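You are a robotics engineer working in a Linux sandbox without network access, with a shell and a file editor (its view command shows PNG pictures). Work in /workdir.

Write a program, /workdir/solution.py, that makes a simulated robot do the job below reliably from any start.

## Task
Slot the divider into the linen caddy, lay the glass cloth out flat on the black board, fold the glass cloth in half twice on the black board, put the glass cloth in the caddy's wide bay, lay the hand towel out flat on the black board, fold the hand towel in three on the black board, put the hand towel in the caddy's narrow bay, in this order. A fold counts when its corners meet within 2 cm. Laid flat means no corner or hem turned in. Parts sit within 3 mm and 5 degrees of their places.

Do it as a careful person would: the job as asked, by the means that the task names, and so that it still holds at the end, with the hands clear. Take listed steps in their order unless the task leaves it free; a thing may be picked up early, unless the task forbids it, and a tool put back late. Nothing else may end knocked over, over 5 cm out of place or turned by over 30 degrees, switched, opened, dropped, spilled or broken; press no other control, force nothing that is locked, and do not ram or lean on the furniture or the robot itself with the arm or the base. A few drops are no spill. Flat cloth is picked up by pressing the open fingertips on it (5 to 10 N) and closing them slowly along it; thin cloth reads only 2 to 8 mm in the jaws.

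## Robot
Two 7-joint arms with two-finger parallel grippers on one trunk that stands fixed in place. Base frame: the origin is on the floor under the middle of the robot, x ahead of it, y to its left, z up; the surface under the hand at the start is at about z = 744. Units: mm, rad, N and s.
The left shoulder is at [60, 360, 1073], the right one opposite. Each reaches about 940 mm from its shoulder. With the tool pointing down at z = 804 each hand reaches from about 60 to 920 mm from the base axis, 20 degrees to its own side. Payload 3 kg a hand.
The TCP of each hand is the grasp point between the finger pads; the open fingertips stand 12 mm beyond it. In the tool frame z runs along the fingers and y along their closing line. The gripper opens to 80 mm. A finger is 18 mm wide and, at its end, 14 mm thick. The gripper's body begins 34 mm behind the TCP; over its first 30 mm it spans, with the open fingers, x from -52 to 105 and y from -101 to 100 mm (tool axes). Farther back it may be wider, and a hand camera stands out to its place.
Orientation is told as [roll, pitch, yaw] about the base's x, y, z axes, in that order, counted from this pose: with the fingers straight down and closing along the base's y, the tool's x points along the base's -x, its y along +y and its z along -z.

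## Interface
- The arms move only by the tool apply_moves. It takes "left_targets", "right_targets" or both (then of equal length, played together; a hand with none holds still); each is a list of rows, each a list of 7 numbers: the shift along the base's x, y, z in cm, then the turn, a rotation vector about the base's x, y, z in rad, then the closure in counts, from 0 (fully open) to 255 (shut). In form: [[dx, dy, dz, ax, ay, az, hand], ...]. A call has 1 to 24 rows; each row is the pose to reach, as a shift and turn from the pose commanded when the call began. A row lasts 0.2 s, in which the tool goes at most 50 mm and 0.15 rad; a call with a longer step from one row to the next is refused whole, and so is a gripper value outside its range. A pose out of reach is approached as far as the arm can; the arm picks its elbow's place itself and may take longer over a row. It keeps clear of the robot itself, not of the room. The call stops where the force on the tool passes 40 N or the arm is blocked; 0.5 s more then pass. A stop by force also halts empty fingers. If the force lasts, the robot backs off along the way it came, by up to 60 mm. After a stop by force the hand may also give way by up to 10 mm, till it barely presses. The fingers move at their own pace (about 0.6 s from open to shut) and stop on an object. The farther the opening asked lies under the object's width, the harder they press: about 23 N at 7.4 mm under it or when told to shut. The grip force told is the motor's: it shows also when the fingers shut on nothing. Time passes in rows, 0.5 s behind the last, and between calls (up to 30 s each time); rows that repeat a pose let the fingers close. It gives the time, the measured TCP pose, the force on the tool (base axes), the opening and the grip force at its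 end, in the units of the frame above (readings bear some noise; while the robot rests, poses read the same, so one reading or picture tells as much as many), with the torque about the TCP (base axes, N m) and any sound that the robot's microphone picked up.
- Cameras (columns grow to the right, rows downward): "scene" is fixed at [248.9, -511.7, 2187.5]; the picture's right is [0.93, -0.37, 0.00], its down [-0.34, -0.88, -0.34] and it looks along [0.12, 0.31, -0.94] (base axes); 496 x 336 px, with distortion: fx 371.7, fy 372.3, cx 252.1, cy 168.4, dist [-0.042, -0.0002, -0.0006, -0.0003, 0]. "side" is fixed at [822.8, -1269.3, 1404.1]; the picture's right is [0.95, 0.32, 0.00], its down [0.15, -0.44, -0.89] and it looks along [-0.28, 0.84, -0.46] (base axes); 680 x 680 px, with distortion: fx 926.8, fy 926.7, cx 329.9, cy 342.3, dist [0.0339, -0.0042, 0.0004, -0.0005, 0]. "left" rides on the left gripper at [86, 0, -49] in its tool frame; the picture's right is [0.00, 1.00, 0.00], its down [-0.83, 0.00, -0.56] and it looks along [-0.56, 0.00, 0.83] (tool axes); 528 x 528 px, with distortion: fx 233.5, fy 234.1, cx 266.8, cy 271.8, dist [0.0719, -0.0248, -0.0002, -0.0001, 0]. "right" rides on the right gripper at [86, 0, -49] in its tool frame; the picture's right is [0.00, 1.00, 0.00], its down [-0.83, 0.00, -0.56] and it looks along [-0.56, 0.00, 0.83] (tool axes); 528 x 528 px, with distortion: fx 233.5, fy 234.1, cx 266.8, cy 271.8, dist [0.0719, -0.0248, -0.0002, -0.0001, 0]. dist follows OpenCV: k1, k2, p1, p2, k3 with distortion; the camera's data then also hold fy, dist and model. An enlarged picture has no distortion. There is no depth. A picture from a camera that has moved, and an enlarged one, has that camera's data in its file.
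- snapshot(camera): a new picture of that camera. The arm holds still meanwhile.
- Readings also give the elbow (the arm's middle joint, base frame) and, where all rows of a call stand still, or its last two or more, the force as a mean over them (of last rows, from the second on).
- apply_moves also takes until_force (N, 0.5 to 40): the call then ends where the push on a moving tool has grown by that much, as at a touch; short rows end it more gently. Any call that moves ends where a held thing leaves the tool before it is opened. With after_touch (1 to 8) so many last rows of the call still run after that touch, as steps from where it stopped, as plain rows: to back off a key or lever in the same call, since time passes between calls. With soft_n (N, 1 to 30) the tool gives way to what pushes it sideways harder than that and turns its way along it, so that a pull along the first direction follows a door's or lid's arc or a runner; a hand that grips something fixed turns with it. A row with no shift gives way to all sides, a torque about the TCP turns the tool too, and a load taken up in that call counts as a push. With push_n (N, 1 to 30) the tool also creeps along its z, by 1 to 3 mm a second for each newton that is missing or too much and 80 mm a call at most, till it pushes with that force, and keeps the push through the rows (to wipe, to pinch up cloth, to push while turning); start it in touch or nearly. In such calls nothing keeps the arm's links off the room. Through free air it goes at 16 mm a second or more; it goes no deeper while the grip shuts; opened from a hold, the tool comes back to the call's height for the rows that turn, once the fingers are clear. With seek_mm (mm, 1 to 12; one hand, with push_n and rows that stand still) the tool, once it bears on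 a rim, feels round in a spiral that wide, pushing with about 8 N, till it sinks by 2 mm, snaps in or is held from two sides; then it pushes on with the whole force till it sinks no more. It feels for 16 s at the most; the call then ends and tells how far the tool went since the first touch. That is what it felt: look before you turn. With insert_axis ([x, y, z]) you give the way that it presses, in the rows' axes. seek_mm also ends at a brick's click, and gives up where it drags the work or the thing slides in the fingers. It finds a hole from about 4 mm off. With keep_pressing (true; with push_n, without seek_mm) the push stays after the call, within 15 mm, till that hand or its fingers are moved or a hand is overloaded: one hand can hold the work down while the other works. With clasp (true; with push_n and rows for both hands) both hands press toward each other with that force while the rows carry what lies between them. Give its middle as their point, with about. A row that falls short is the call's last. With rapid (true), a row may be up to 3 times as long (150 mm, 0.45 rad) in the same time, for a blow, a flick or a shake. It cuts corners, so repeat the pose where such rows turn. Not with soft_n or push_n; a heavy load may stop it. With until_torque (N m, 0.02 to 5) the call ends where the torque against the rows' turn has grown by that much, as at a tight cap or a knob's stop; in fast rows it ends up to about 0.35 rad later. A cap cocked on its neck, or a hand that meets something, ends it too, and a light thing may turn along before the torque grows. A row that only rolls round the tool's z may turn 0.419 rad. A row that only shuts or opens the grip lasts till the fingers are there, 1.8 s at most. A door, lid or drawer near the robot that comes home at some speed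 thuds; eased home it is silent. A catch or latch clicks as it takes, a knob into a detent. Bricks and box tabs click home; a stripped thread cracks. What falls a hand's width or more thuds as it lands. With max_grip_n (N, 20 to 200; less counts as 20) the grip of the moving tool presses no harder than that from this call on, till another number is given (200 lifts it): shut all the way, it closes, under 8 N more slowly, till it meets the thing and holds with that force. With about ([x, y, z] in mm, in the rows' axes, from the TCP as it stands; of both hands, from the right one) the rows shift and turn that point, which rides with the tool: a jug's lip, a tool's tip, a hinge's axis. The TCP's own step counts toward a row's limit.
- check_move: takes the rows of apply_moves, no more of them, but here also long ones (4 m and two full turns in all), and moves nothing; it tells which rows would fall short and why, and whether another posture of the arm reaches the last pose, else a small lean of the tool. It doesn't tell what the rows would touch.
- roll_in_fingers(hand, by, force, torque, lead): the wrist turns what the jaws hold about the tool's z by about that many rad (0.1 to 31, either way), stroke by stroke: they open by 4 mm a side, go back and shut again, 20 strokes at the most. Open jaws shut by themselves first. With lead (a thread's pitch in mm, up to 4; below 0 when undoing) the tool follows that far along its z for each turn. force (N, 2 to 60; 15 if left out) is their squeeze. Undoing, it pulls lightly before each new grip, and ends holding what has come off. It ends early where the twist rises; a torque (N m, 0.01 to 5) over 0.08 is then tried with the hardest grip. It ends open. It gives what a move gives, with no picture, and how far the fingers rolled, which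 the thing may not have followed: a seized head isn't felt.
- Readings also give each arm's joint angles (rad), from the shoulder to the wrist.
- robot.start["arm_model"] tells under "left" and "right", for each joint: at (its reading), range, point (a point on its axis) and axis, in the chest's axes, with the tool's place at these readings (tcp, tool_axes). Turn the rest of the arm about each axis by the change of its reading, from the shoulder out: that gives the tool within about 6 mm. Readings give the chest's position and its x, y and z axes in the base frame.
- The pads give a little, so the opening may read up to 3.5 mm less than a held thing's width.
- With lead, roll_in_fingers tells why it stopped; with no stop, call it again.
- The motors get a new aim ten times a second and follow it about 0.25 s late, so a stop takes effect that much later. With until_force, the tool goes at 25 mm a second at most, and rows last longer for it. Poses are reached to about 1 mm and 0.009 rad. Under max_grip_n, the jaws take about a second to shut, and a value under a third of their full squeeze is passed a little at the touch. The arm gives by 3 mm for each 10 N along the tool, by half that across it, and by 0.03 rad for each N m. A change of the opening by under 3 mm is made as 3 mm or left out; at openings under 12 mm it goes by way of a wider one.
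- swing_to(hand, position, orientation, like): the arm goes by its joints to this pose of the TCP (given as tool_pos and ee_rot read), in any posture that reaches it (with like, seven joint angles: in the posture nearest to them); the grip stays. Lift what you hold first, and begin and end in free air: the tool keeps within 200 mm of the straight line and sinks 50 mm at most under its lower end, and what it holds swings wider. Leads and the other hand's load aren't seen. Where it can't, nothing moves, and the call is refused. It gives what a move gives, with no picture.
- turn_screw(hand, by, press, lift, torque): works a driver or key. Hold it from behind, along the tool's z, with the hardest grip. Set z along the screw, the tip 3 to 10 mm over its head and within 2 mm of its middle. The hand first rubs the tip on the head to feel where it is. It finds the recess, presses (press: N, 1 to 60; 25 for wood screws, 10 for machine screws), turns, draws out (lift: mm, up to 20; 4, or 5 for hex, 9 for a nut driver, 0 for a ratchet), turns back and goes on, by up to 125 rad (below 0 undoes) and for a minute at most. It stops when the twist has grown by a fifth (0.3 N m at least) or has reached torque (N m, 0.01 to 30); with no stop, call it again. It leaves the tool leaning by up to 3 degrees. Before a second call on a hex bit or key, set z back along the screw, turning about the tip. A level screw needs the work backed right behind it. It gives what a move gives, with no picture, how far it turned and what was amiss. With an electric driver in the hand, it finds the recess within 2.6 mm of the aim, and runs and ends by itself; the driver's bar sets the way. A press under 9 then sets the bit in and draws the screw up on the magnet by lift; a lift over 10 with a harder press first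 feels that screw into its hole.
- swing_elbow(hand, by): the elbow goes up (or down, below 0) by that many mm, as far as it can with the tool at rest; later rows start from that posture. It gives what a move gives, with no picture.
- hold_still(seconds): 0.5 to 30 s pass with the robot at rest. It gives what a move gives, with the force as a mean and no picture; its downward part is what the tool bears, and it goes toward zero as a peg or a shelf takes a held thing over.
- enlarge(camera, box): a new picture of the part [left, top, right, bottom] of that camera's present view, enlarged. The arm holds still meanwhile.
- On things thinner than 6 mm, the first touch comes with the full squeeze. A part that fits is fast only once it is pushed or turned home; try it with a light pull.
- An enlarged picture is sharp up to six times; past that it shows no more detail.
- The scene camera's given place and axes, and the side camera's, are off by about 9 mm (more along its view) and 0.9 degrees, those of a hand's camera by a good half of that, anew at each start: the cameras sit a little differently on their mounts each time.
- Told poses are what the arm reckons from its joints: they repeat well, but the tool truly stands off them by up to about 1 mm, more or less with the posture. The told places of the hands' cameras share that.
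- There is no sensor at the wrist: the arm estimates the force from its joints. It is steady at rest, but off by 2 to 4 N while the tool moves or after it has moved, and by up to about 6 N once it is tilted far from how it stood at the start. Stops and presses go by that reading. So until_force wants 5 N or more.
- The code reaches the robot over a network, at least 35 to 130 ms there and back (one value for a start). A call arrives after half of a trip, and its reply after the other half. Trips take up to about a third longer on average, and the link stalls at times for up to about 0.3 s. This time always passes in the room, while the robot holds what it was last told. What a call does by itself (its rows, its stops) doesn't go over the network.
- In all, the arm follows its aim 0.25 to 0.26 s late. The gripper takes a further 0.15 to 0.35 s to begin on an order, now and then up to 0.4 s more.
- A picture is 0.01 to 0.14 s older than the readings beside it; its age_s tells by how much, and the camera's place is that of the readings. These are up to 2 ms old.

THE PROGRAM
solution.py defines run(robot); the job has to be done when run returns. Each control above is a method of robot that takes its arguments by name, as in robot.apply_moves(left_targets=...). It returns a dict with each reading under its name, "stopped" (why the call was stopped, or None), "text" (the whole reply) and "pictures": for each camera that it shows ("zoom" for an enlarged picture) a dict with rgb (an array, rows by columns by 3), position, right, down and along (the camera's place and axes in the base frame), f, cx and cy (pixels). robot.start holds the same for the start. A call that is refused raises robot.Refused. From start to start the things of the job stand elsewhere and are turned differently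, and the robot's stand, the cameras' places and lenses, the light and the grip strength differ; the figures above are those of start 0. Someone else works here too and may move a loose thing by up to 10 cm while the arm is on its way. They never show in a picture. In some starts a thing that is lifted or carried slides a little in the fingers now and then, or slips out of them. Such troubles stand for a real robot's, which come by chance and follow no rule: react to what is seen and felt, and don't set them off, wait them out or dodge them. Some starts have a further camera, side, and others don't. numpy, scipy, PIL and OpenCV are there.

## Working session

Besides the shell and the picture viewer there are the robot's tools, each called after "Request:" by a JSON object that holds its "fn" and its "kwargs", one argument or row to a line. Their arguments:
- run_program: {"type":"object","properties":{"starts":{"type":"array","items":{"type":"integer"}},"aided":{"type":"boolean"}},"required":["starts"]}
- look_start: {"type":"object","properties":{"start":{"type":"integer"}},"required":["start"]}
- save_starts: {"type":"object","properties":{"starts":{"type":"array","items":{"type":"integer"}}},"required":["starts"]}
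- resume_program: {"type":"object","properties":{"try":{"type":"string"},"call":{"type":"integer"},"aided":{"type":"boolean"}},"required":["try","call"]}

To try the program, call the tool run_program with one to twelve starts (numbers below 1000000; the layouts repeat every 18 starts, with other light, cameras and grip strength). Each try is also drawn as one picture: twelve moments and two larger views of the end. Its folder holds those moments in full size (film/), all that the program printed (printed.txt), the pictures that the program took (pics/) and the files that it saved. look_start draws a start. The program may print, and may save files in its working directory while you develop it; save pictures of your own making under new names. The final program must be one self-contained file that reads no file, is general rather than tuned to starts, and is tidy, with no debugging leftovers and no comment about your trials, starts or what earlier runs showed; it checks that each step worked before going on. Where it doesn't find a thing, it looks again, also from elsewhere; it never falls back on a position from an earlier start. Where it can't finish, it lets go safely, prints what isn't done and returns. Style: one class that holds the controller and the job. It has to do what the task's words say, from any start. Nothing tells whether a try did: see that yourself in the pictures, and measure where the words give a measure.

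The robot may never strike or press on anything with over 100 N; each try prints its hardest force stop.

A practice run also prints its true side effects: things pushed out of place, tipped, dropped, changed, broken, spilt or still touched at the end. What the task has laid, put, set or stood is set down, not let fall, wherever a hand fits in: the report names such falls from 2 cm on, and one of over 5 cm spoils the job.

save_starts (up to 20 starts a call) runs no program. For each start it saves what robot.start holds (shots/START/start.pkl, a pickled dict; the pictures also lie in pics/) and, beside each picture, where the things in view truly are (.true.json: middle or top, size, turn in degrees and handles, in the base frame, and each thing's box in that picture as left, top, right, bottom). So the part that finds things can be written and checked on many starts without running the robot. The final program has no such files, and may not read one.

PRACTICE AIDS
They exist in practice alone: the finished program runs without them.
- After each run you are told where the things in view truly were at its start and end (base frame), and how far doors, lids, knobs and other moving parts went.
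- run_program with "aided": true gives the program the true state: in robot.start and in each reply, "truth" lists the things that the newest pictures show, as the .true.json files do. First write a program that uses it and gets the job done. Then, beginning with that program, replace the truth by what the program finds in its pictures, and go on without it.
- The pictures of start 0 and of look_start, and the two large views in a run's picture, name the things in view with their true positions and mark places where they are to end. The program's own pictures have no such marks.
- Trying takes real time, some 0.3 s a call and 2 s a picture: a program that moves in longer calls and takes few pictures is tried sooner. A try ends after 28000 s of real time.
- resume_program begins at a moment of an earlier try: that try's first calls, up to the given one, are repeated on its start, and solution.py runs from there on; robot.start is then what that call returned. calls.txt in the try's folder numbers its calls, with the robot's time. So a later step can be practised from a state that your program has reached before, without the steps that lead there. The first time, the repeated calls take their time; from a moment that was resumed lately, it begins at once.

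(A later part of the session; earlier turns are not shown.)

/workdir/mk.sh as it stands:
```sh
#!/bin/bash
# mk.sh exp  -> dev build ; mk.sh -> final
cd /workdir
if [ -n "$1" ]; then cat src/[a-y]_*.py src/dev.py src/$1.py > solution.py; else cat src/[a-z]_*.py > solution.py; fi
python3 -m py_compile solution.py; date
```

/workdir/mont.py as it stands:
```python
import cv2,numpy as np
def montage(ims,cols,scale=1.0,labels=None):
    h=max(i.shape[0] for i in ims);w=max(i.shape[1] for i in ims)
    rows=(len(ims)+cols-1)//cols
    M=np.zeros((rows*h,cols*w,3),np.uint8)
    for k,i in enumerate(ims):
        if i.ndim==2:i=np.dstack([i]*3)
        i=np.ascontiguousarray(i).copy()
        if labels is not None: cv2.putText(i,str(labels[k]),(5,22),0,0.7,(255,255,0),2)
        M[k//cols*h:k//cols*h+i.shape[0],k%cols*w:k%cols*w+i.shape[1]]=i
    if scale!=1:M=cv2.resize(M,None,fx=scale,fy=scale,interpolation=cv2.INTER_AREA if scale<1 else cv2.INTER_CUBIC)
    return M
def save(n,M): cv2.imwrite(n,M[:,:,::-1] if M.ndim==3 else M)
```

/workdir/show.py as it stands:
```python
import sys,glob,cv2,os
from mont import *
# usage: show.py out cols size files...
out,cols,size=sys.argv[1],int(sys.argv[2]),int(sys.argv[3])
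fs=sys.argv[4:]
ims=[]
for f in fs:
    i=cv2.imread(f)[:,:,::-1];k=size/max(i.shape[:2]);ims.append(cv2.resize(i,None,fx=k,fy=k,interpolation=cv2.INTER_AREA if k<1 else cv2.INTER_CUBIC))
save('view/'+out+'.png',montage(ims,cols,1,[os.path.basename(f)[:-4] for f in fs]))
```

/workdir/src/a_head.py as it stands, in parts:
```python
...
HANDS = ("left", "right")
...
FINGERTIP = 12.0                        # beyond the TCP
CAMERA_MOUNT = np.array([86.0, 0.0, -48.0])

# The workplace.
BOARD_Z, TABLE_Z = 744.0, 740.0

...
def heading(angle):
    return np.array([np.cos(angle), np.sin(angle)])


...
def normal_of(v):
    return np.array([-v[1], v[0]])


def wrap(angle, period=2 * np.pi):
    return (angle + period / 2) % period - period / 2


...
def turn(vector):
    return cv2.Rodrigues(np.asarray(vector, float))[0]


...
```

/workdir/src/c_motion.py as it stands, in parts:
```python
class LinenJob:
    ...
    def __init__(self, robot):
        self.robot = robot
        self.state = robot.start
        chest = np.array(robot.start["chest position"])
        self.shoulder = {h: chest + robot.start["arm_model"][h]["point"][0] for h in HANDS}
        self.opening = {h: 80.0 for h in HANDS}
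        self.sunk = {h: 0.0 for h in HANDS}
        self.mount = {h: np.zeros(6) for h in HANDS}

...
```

View /workdir/view/a.png

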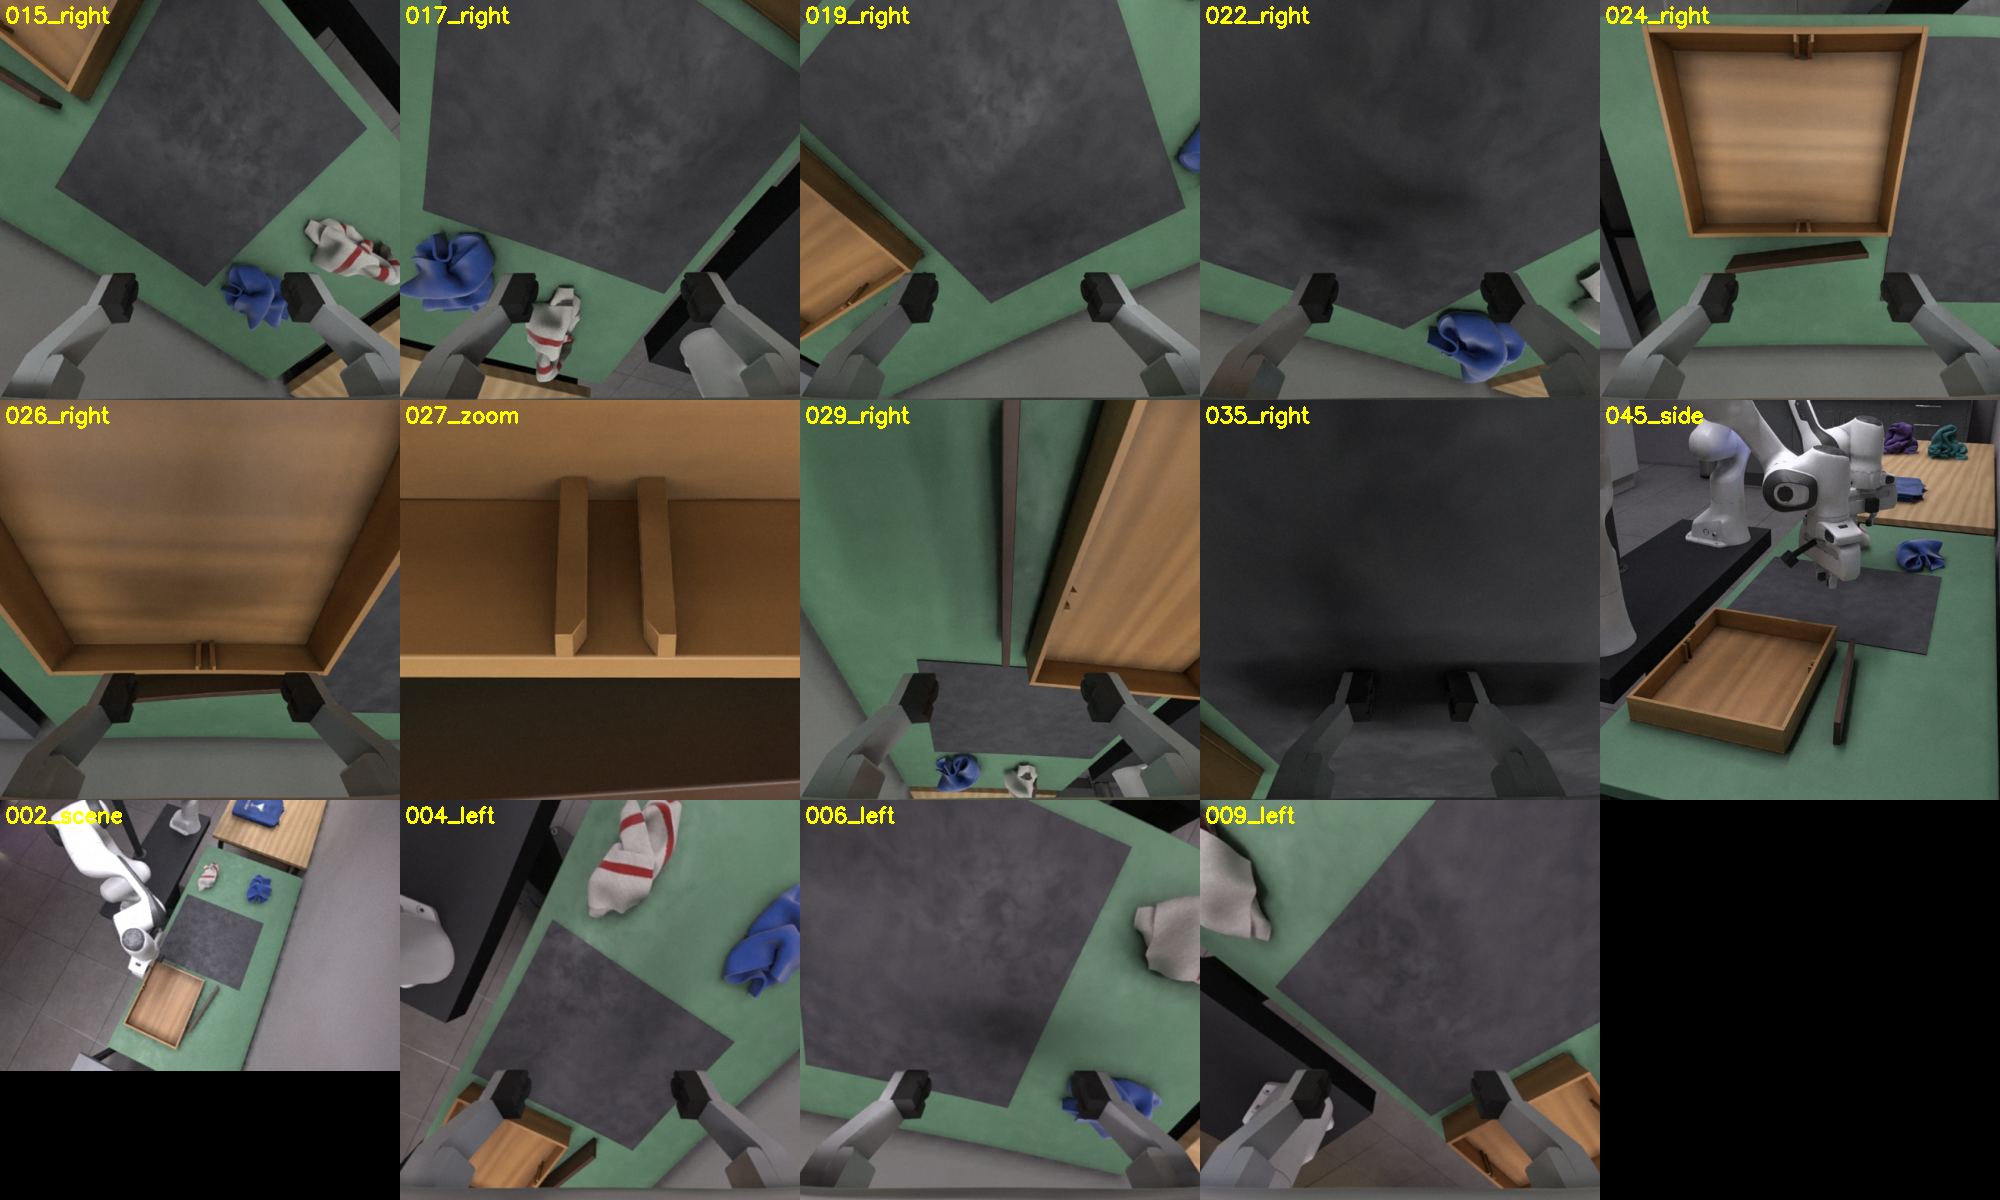

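```bash
cd /workdir; cat > src/b1_view.py <<'E'

class Frame(namedtuple("Frame", "middle yaw size")):
    """A level rectangle: its middle, the direction of its first side, and its two side lengths."""

    @property
    def axes(self):
        return np.array([heading(self.yaw), normal_of(heading(self.yaw))])

    def world(self, local):
        return self.middle + np.asarray(local, float) @ self.axes

    def local(self, xy):
        return (np.asarray(xy, float)[..., :2] - self.middle) @ self.axes.T

    def corners(self):
        return self.world(np.array([[-1, -1], [1, -1], [1, 1], [-1, 1]]) * self.size / 2)

    def outside(self, xy):
        """How far points lie outside the rectangle; below 0 inside."""
        return np.max(np.abs(self.local(xy)) - self.size / 2, axis=-1)

    def facing(self, yaw):
        """The same rectangle with the first side nearest to a direction."""
        quarters = round(wrap(yaw - self.yaw) / (np.pi / 2))
        return Frame(self.middle, wrap(self.yaw + quarters * np.pi / 2), self.size[::-1] if quarters % 2 else self.size)

    @staticmethod
    def around(points, yaw=0.0):
        middle, size, degrees = cv2.minAreaRect(np.asarray(points, np.float32))
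        return Frame(np.array(middle), np.radians(degrees), np.array(size)).facing(yaw)


class View:
    """A picture with its camera; mount corrects the camera's told place (shift and turn, in its own axes)."""

    def __init__(self, picture, mount=None):
        self.picture, self.on_hand = picture, mount is not None
        self.rgb = picture["rgb"]
        self.eye = np.array(picture["position"], float)
        self.axes = np.array([picture["right"], picture["down"], picture["along"]], float).T
        if self.on_hand:
            self.eye = self.eye + self.axes @ mount[:3]
            self.axes = self.axes @ turn(mount[3:])
        self.focal = np.array([picture["f"], picture.get("fy") or picture["f"]], float)
        self.centre = np.array([picture["cx"], picture["cy"]], float) + PIXEL_SHIFT
        self.lens = np.zeros(5) if picture.get("dist") is None else np.array(picture["dist"], float)

    def distort(self, ideal):
        k1, k2, p1, p2, k3 = self.lens
        x, y = ideal[..., 0], ideal[..., 1]
        r2 = np.minimum(x * x + y * y, 3.0)
        gain = 1 + r2 * (k1 + r2 * (k2 + r2 * k3))
        return np.stack([x * gain + 2 * p1 * x * y + p2 * (r2 + 2 * x * x),
                         y * gain + p1 * (r2 + 2 * y * y) + 2 * p2 * x * y], -1)

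    def ideal(self, xy, z):
        xy = np.asarray(xy, float)
        seen = (xy - self.eye[:2]) @ self.axes[:2] + (np.asarray(z, float) - self.eye[2])[..., None] * self.axes[2]
        return seen[..., :2] / np.maximum(seen[..., 2:], 1.0)

    def pixels(self, xy, z):
        return self.distort(self.ideal(xy, z)) * self.focal + self.centre

    def shows(self, xy, z):
        """Whether points are in the picture, clear of the hand's own fingers."""
        ideal = self.ideal(xy, z)
        pixels = self.distort(ideal) * self.focal + self.centre
        inside = np.all((pixels >= 1) & (pixels <= np.array(self.rgb.shape[1::-1]) - 2), axis=-1)
        return inside & (ideal[..., 1] < FINGER_ROW) if self.on_hand else inside

    def on_level(self, pixels, z):
        """Where the rays of pixels meet a height."""
        bent = (np.asarray(pixels, float) - self.centre) / self.focal
        ideal = bent
        for _ in range(6):
            ideal = ideal + bent - self.distort(ideal)
        rays = ideal @ self.axes[:, :2].T + self.axes[:, 2]
        return self.eye[:2] + rays[..., :2] * ((z - self.eye[2]) / rays[..., 2])[..., None]

    def colours(self, xy, z):
        """The colours at a grid of points."""
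        pixels = self.pixels(xy, z).astype(np.float32)
        return cv2.remap(self.rgb.astype(np.float32), pixels, None, cv2.INTER_LINEAR, borderMode=cv2.BORDER_REPLICATE)


class Plan:
    """A picture redrawn to scale as it falls on a level plane; rows run along x, columns along y."""

    def __init__(self, view, middle, reach, z, step):
        self.step, self.origin = step, np.asarray(middle[:2], float) - reach
        ticks = np.arange(0, 2 * reach, step)
        self.xy = self.origin + np.stack(np.meshgrid(ticks, ticks, indexing="ij"), -1)
        self.seen = view.shows(self.xy, z)
        self.rgb = view.colours(self.xy, z)


def greenness(rgb):
    return (rgb[..., 1] - np.maximum(rgb[..., 0], 0.5 * (rgb[..., 0] + rgb[..., 2]))) / (rgb[..., 1] + 8)


def is_green(rgb):
    return (greenness(rgb) > 0.1) & (rgb[..., 2] < 1.2 * rgb[..., 1])


def is_grey(rgb):
    return (np.ptp(rgb, axis=-1) < 0.3 * rgb.max(axis=-1) + 2) & (greenness(rgb) < 0.06)


def is_wood(rgb):
    red, green, blue = np.moveaxis(rgb, -1, 0)
    return (red > 1.08 * green) & (green > 1.04 * blue) & (red > 1.25 * blue + 4)


def disc(radius):
    return cv2.getStructuringElement(cv2.MORPH_ELLIPSE, (2 * radius + 1, 2 * radius + 1))


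def opened(mask, radius):
    return cv2.morphologyEx(mask.astype(np.uint8), cv2.MORPH_OPEN, disc(radius)) > 0


def closed(mask, radius):
    return cv2.morphologyEx(mask.astype(np.uint8), cv2.MORPH_CLOSE, disc(radius)) > 0


def largest(mask):
    labels, count = ndimage.label(mask)
    return labels == 1 + np.argmax(np.bincount(labels.ravel())[1:]) if count else mask


def edge_pixels(view, points, outward, z, reach, shade, inner, outer):
    """Look across a straight edge at points along it; returns the pixels at which shade changes.

    inner and outer tell whether colours are those that belong on either side.
    """
    spans = np.linalg.norm(view.pixels(points + outward, z) - view.pixels(points, z), axis=-1)
    steps = 0.25 / np.maximum(spans, 0.05)
    half = int(np.ceil(reach / steps.min())) + 14
    offsets = steps[:, None] * np.arange(-half, half + 1)
    lines = points[:, None] + offsets[..., None] * outward
    colours, seen = view.colours(lines, z), view.shows(lines, z)
    smooth = ndimage.uniform_filter1d(colours, 5, axis=1)
    fits = inner(smooth[:, :-24]) & outer(smooth[:, 24:]) & seen[:, :-24] & seen[:, 24:]
    fits &= np.abs(offsets[:, 12:-12]) <= reach
    slope = np.abs(ndimage.gaussian_filter1d(shade(colours), 3.0, axis=1, order=1))
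    found = []
    for row in np.flatnonzero(fits.any(axis=1)):
        i = 12 + int(np.argmax(slope[row, 12:-12] * fits[row]))
        before, peak, after = slope[row, i - 1:i + 2]
        if peak > max(before, after):
            shift = 0.5 * (before - after) / (before - 2 * peak + after)
            found.append(lines[row, i] + shift * steps[row] * outward)
    return view.pixels(np.reshape(found, (-1, 2)), z)


def frame_sides(frame, spacing, inset=6.0):
    """For each side of a rectangle: its axis, its sign, points along it and the way outward."""
    for axis in (0, 1):
        span = frame.size[1 - axis] / 2 - inset
        along = np.linspace(-span, span, max(int(2 * span / spacing), 3))
        for sign in (-1, 1):
            outward = sign * frame.axes[axis]
            yield axis, sign, frame.middle + outward * frame.size[axis] / 2 + along[:, None] * frame.axes[1 - axis], outward


def side_misfit(view, pixels, z, frame, axis, sign):
    """By how many pixels edge points miss a side of a rectangle."""
    points = view.on_level(pixels, z)
    spans = np.linalg.norm(view.pixels(points + frame.axes[axis], z) - view.pixels(points, z), axis=-1)
    return (sign * frame.local(points)[:, axis] - frame.size[axis] / 2) * spans


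def survey(view):
    """Rough places of the table, the board and the caddy in a wide view; None for what isn't seen."""
    plan = Plan(view, (600, -200), 1100, BOARD_Z, 5.0)
    rgb = cv2.GaussianBlur(plan.rgb, (0, 0), 1.0)
    labels, _ = ndimage.label(opened(is_green(rgb) & plan.seen, 2))
    areas = np.bincount(labels.ravel())
    green = (labels > 0) & (areas[labels] > max(800, 0.15 * areas[1:].max(initial=0)))
    if not green.any():
        return None, None, None
    table = Frame.around(plan.xy[green])
    on_table = plan.seen & (table.outside(plan.xy) < -10)
    dark = rgb.mean(axis=-1) < 1.15 * np.median(rgb[green][:, 1])
    found = []
    for mask in (is_grey(rgb) & dark, is_wood(rgb)):
        mask = largest(opened(closed(mask & on_table, 1), 12))
        found.append(Frame.around(plan.xy[mask], table.yaw) if mask.sum() > 1200 else None)
    return table, *found


def calibrate(shots, board, mounts):
    """Fit the board and the hand cameras' mounts to the board's edges in shots of (hand, picture).

    Returns the board, the mounts and the typical misfit in pixels.
    """
    scale = np.array([5.0, 5.0, 5.0, 0.01, 0.01, 0.01])

    def unpack(x):
        return Frame(x[:2], x[2], x[3:5]), {"left": x[5:11] * scale, "right": x[11:17] * scale}

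    def misfit(x):
        frame, mount = unpack(x)
        parts = [side_misfit(View(picture, mount[hand]), pixels, z, frame, axis, sign) / 0.4
                 for hand, picture, pixels, z, axis, sign in edges]
        return np.concatenate(parts + [x[5:], (x[:5] - first[:5]) / 100])

    x = first = np.concatenate([board.middle, [board.yaw], board.size, mounts["left"] / scale, mounts["right"] / scale])
    for reach in (70.0, 12.0, 4.0):
        edges = []
        for hand, picture in shots:
            view = View(picture, mounts[hand])
            for axis, sign, points, outward in frame_sides(board, 14.0, reach / 2 + 6):
                z = TABLE_Z if (view.eye[:2] - points[0]) @ outward > 0 else BOARD_Z
                points = points[view.shows(points, z)]
                if len(points) > 2:
                    pixels = edge_pixels(view, points, outward, z, reach, lambda c: c[..., 1], is_grey, is_green)
                    edges.append((hand, picture, pixels, z, axis, sign))
        x = least_squares(misfit, x, loss="soft_l1" if reach > 20 else "cauchy", f_scale=2.0, x_scale="jac", max_nfev=25).x
        board, mounts = unpack(x)
    return board, mounts, 0.4 * float(np.median(np.abs(misfit(x))))

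E
python3 - <<'E'
import re
s=open('/workdir/src/a_head.py').read()
s=s.replace("CAMERA_MOUNT = np.array([86.0, 0.0, -48.0])\n","CAMERA_MOUNT = np.array([86.0, 0.0, -48.0])\nFINGER_ROW = 0.22                       # a hand's fingers show below this slope in its picture\nPIXEL_SHIFT = 0.0\n")
open('/workdir/src/a_head.py','w').write(s)
E
cat > off.py <<'E'
import glob,pickle,os,sys,time
import numpy as np,cv2
from mont import *
np.set_printoptions(precision=2,suppress=True,linewidth=200)
for f in sorted(glob.glob('/workdir/src/[a-y]*_*.py')): pass
_src=''.join(open(f).read() for f in sorted(glob.glob('/workdir/src/[a-y]*_*.py')))
open('/tmp/core_src.py','w').write(_src)
exec(compile(_src,'/tmp/core_src.py','exec'))
def load(f):
    d=pickle.load(open(f,'rb'));d['pic']['rgb']=np.ascontiguousarray(cv2.imdecode(d['pic']['rgb'],1)[:,:,::-1]);d['file']=f;return d
def loadrun(r): return [load(f) for f in sorted(glob.glob(r+'/p*.pkl'))]
E
sed -i 's#src/\[a-y\]_\*.py#src/[a-y]*_*.py#; s#src/\[a-z\]_\*.py#src/[a-z]*_*.py#' mk.sh
cat > t1.py <<'E'
import off
from off import *
import json
for s in range(18):
    d=pickle.load(open(f'shots/{s}/start.pkl','rb'));T={t['name']:t for t in json.load(open(f'shots/{s}/pics/000_scene.true.json'))['things']}
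    t,b,c=survey(View(d['pictures']['scene']));tb=np.array(T['black board']['top'][:2])
    print(s,t.middle-tb,t.size,'|',b and (b.middle-tb,round(b.yaw,2),b.size),'|',c and (c.middle-tb-[-95,-433],c.size))
for sh in (0,-.5):
  off.PIXEL_SHIFT=sh
  for r in sorted(glob.glob('runs/005*')):
    D=loadrun(r);tb=np.array(D[0]['truth']['black board']['top'][:2])
    t,b,c=survey(View(D[0]['pic']));t0=time.time()
    b2,m,e=calibrate([(d['cam'],d['pic']) for d in D[1:9]],b,{h:np.zeros(6) for h in HANDS})
    print(r,b.middle-tb,b2.middle-tb,round(np.degrees(b2.yaw),2),b2.size,m['left']*[1,1,1,57,57,57],m['right']*[1,1,1,57,57,57],round(e,2),round(time.time()-t0,1))
E
python3 t1.py | sed 's/array//g; s/np.float64//g'
```

```text
0 [ 63.44 -44.34] [ 710.05 1429.41] | (([ 42.5, -88. ]), (0.0), ([255., 210.])) | (([12.5, 20. ]), ([315., 390.]))
1 [ 72.68 -57.62] [ 703.38 1414.66] | (([10. ,  9.5]), (0.0), ([510., 435.])) | (([12.5, -2.5]), ([315., 385.]))
2 [ 49.6  -63.79] [ 684.87 1391.26] | (([-7.5,  7. ]), (0.0), ([505., 430.])) | (([  2.5, -10. ]), ([315., 400.]))
3 [ 42.86 -44.29] [ 708.23 1423.55] | (([-16.69,  22.48]), (-0.02), ([512.24, 434.75])) | (([-20.,  20.]), ([320., 390.]))
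4 [ 56.31 -60.66] [ 702.85 1367.67] | (([  2.5, -10.5]), (0.0), ([505., 425.])) | (([ 0. , -7.5]), ([320., 385.]))
5 [ 72.5 -78. ] [ 715. 1420.] | (([12.5, -5.5]), (0.0), ([515., 435.])) | (([  5.7 , -27.52]), ([324.91, 400.47]))
6 [ 37.69 -43.24] [ 685.43 1393.76] | (([-12.5,  17. ]), (0.0), ([505., 430.])) | (([-22.5,  10. ]), ([315., 380.]))
7 [ 55. -48.] [ 690. 1400.] | (([-7.5, 14.5]), (0.0), ([515., 435.])) | (([-22.5,  10. ]), ([325., 390.]))
8 [ 40.  -55.5] [ 680. 1385.] | (([-20. ,  -0.5]), (0.0), ([510., 445.])) | (([-20. ,  12.5]), ([320., 385.]))
9 [ 53.73 -66.11] [ 688.32 1389.52] | (([-7.5, -0.5]), (0.0), ([515., 435.])) | (([  1.89, -11.96]), ([321.64, 398.52]))
10 [ 47.98 -22.75] [ 710.14 1418.52] | (([-10.,  42.]), (0.0), ([500., 430.])) | (([-22.5,  40. ]), ([315., 380.]))
11 [ 58.49 -70.3 ] [ 707.61 1406.31] | (([ -3.59, -20.9 ]), (0.02), ([514.84, 452.9 ])) | (([  0., -10.]), ([320., 390.]))
12 [ 72.5  -56.78] [ 688.66 1392.12] | (([107.96,   3.68]), (0.02), ([310.04, 436.68])) | (([5., 5.]), ([320., 390.]))
13 [ 65.31 -75.65] [ 696.53 1401.55] | (([-120.,  117.]), (0.0), ([260., 180.])) | (([20., -5.]), ([330., 390.]))
14 [ 47.56 -45.23] [ 704.52 1413.24] | (([22.86, 17.07]), (0.02), ([433.21, 436.78])) | (([-14.81,   8.98]), ([326.39, 392.63]))
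15 [ 52.19 -77.78] [ 693.1  1373.57] | (([ -7.5, -10.5]), (0.0), ([505., 435.])) | (([-12.5, -12.5]), ([325., 385.]))
16 [ 60.  -60.5] [ 690. 1355.] | (([-3.09, 23.48]), (0.02), ([511.22, 433.81])) | (([ 0.3 , 16.56]), ([316.37, 388.13]))
17 [ 29.82 -85.35] [ 709.54 1409.51] | (([-27.91, -16.57]), (0.02), ([513.15, 434.26])) | (([-40. , -27.5]), ([330., 395.]))
runs/005_start0 [ 1.79 11.8 ] [-0.94 -0.3 ] 0.18 [519.57 439.67] [ 2.66 -1.65 -1.18 -0.23  0.19 -0.45] [-3.37 -2.75 -1.18 -0.44  0.28 -0.11] 0.12 6.1
runs/005_start1 [9.66 6.95] [-0.02 -0.2 ] -0.04 [518.66 438.94] [ 3.6  -2.3   6.13  0.42  0.07  0.48] [ 0.91  0.67 -1.33  0.44 -0.14 -0.09] 0.11 5.4
runs/005_start14 [-36.48  14.73] [1.55 0.49] 0.21 [521.32 440.66] [-0.23 -0.71 -4.09  0.34  0.39 -0.49] [1.23 5.84 8.99 0.01 0.14 0.33] 0.11 7.8
runs/005_start17 [-27.5 -15.5] [0.45 0.23] -0.05 [521.82 440.85] [ 3.98  3.62  1.04  0.02 -0.08  0.31] [-0.84  0.32  0.44  0.26  0.02  0.12] 0.15 6.2
runs/005_start3 [-16.68  21.99] [0.38 1.42] 0.56 [519.3  439.26] [ -4.46   6.   -14.84   0.29  -0.14  -0.45] [  1.16   0.35 -23.4   -0.2    0.42  -0.49] 0.16 6.3
runs/005_start0 [ 3.43 18.67] [-0.93 -0.25] -0.01 [520.01 440.04] [ 2.79 -2.02 -1.32 -0.2   0.07 -0.31] [-3.52 -3.2  -1.33 -0.41  0.18  0.06] 0.13 8.9
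runs/005_start1 [12.89  6.67] [-0.04 -0.18] -0.15 [518.44 438.8 ] [ 3.45 -2.84  6.34  0.43  0.    0.57] [ 0.65  0.03 -1.17  0.45 -0.21  0.01] 0.12 5.5
runs/005_start14 [-30.    9.5] [1.54 0.56] 0.2 [520.52 440.18] [-0.53 -2.1  -3.66  0.24  0.35 -0.47] [0.23 5.15 9.47 0.02 0.18 0.36] 0.12 7.1
runs/005_start17 [-25.  -15.5] [0.43 0.27] -0.12 [521.56 440.68] [ 3.81  3.21  1.3   0.06 -0.14  0.36] [-1.27 -0.64  0.55  0.23 -0.02  0.18] 0.15 8.6
runs/005_start3 [-15.   19.5] [0.41 1.37] 0.47 [519.3  439.05] [ -4.53   5.08 -14.73   0.26  -0.22  -0.38] [  0.29   0.03 -23.24  -0.16   0.4   -0.36] 0.18 8.2
```

```bash
cd /workdir; python3 show.py a 6 330 $(ls runs/004_start2/pics/*left.png | tail -n +2 | head -6) $(ls runs/004_start6/pics/*left.png | tail -n +2 | head -6); grep -A32 "^# 30 " runs/005_start14/texts.txt | grep -v -e "^left" -e joint -e chest -e elbow| cut -c1-250;  grep -A32 "^# 31 " runs/005_start0/texts.txt | grep -v -e "^left" -e joint -e chest -e elbow| cut -c1-250
```

```text
# 30 apply_moves {'push_n': 7, 'right_targets': (4, [0.0, 0.0, 0.0, 0.0, 0.0, 0.0, 255.0])} 
 time_s: 35.0
right_tool_pos: [425.4, -471.5, 756.5]
right_ee_rot: [0.0, -0.001, -0.009]
right_force: [-2.3, 1.1, 4.6]
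right_mean force: [-1.14, -1.69, 9.41]
right_ft_torque: [-0.09, 0.0, -0.16]
right_width: 9.6
right_finger_force: 0.0
stops so far: 1, the hardest at 40 N
stopped in row 4 (right hand): the force on the tool passed its limit at 40 N (the readings are from after the stop); the commanded pose is now the measured one
T glass cloth [[364.0, -18.0, 741.0], [325.0, -104.0, 746.0], [396.0, -36.0, 748.0], [324.0, 135.0, 741.0]]
T hand towel [[706.0, 40.0, 743.0], [715.0, -52.0, 774.0], [757.0, 6.0, 755.0], [732.0, 156.0, 743.0]]
# 31 apply_moves {'right_targets': (2, [-0.04, -0.05, 8.96, 0.0, 0.0, 0.01, 128.0])} 
 time_s: 35.9
# 31 apply_moves {'push_n': 7, 'right_targets': (4, [0.0, 0.0, 0.0, 0.0, 0.0, 0.0, 255.0])} 
 time_s: 33.2
right_tool_pos: [425.3, -71.5, 755.8]
right_ee_rot: [0.0, -0.002, -0.005]
right_force: [2.9, -0.6, 7.1]
right_mean force: [1.0, -0.86, 6.86]
right_ft_torque: [0.03, 0.27, 0.0]
right_width: 0.0
right_finger_force: 17.9
T glass cloth [[475.0, 414.0, 741.0], [467.0, 313.0, 750.0], [530.0, 410.0, 741.0], [394.0, 489.0, 741.0]]
T hand towel [[729.0, 361.0, 743.0], [747.0, 269.0, 770.0], [781.0, 346.0, 762.0], [716.0, 499.0, 747.0]]
# 32 apply_moves {'right_targets': (3, [-0.03, -0.05, 9.03, 0.0, 0.0, 0.0, 128.0])} 
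 time_s: 34.5
```

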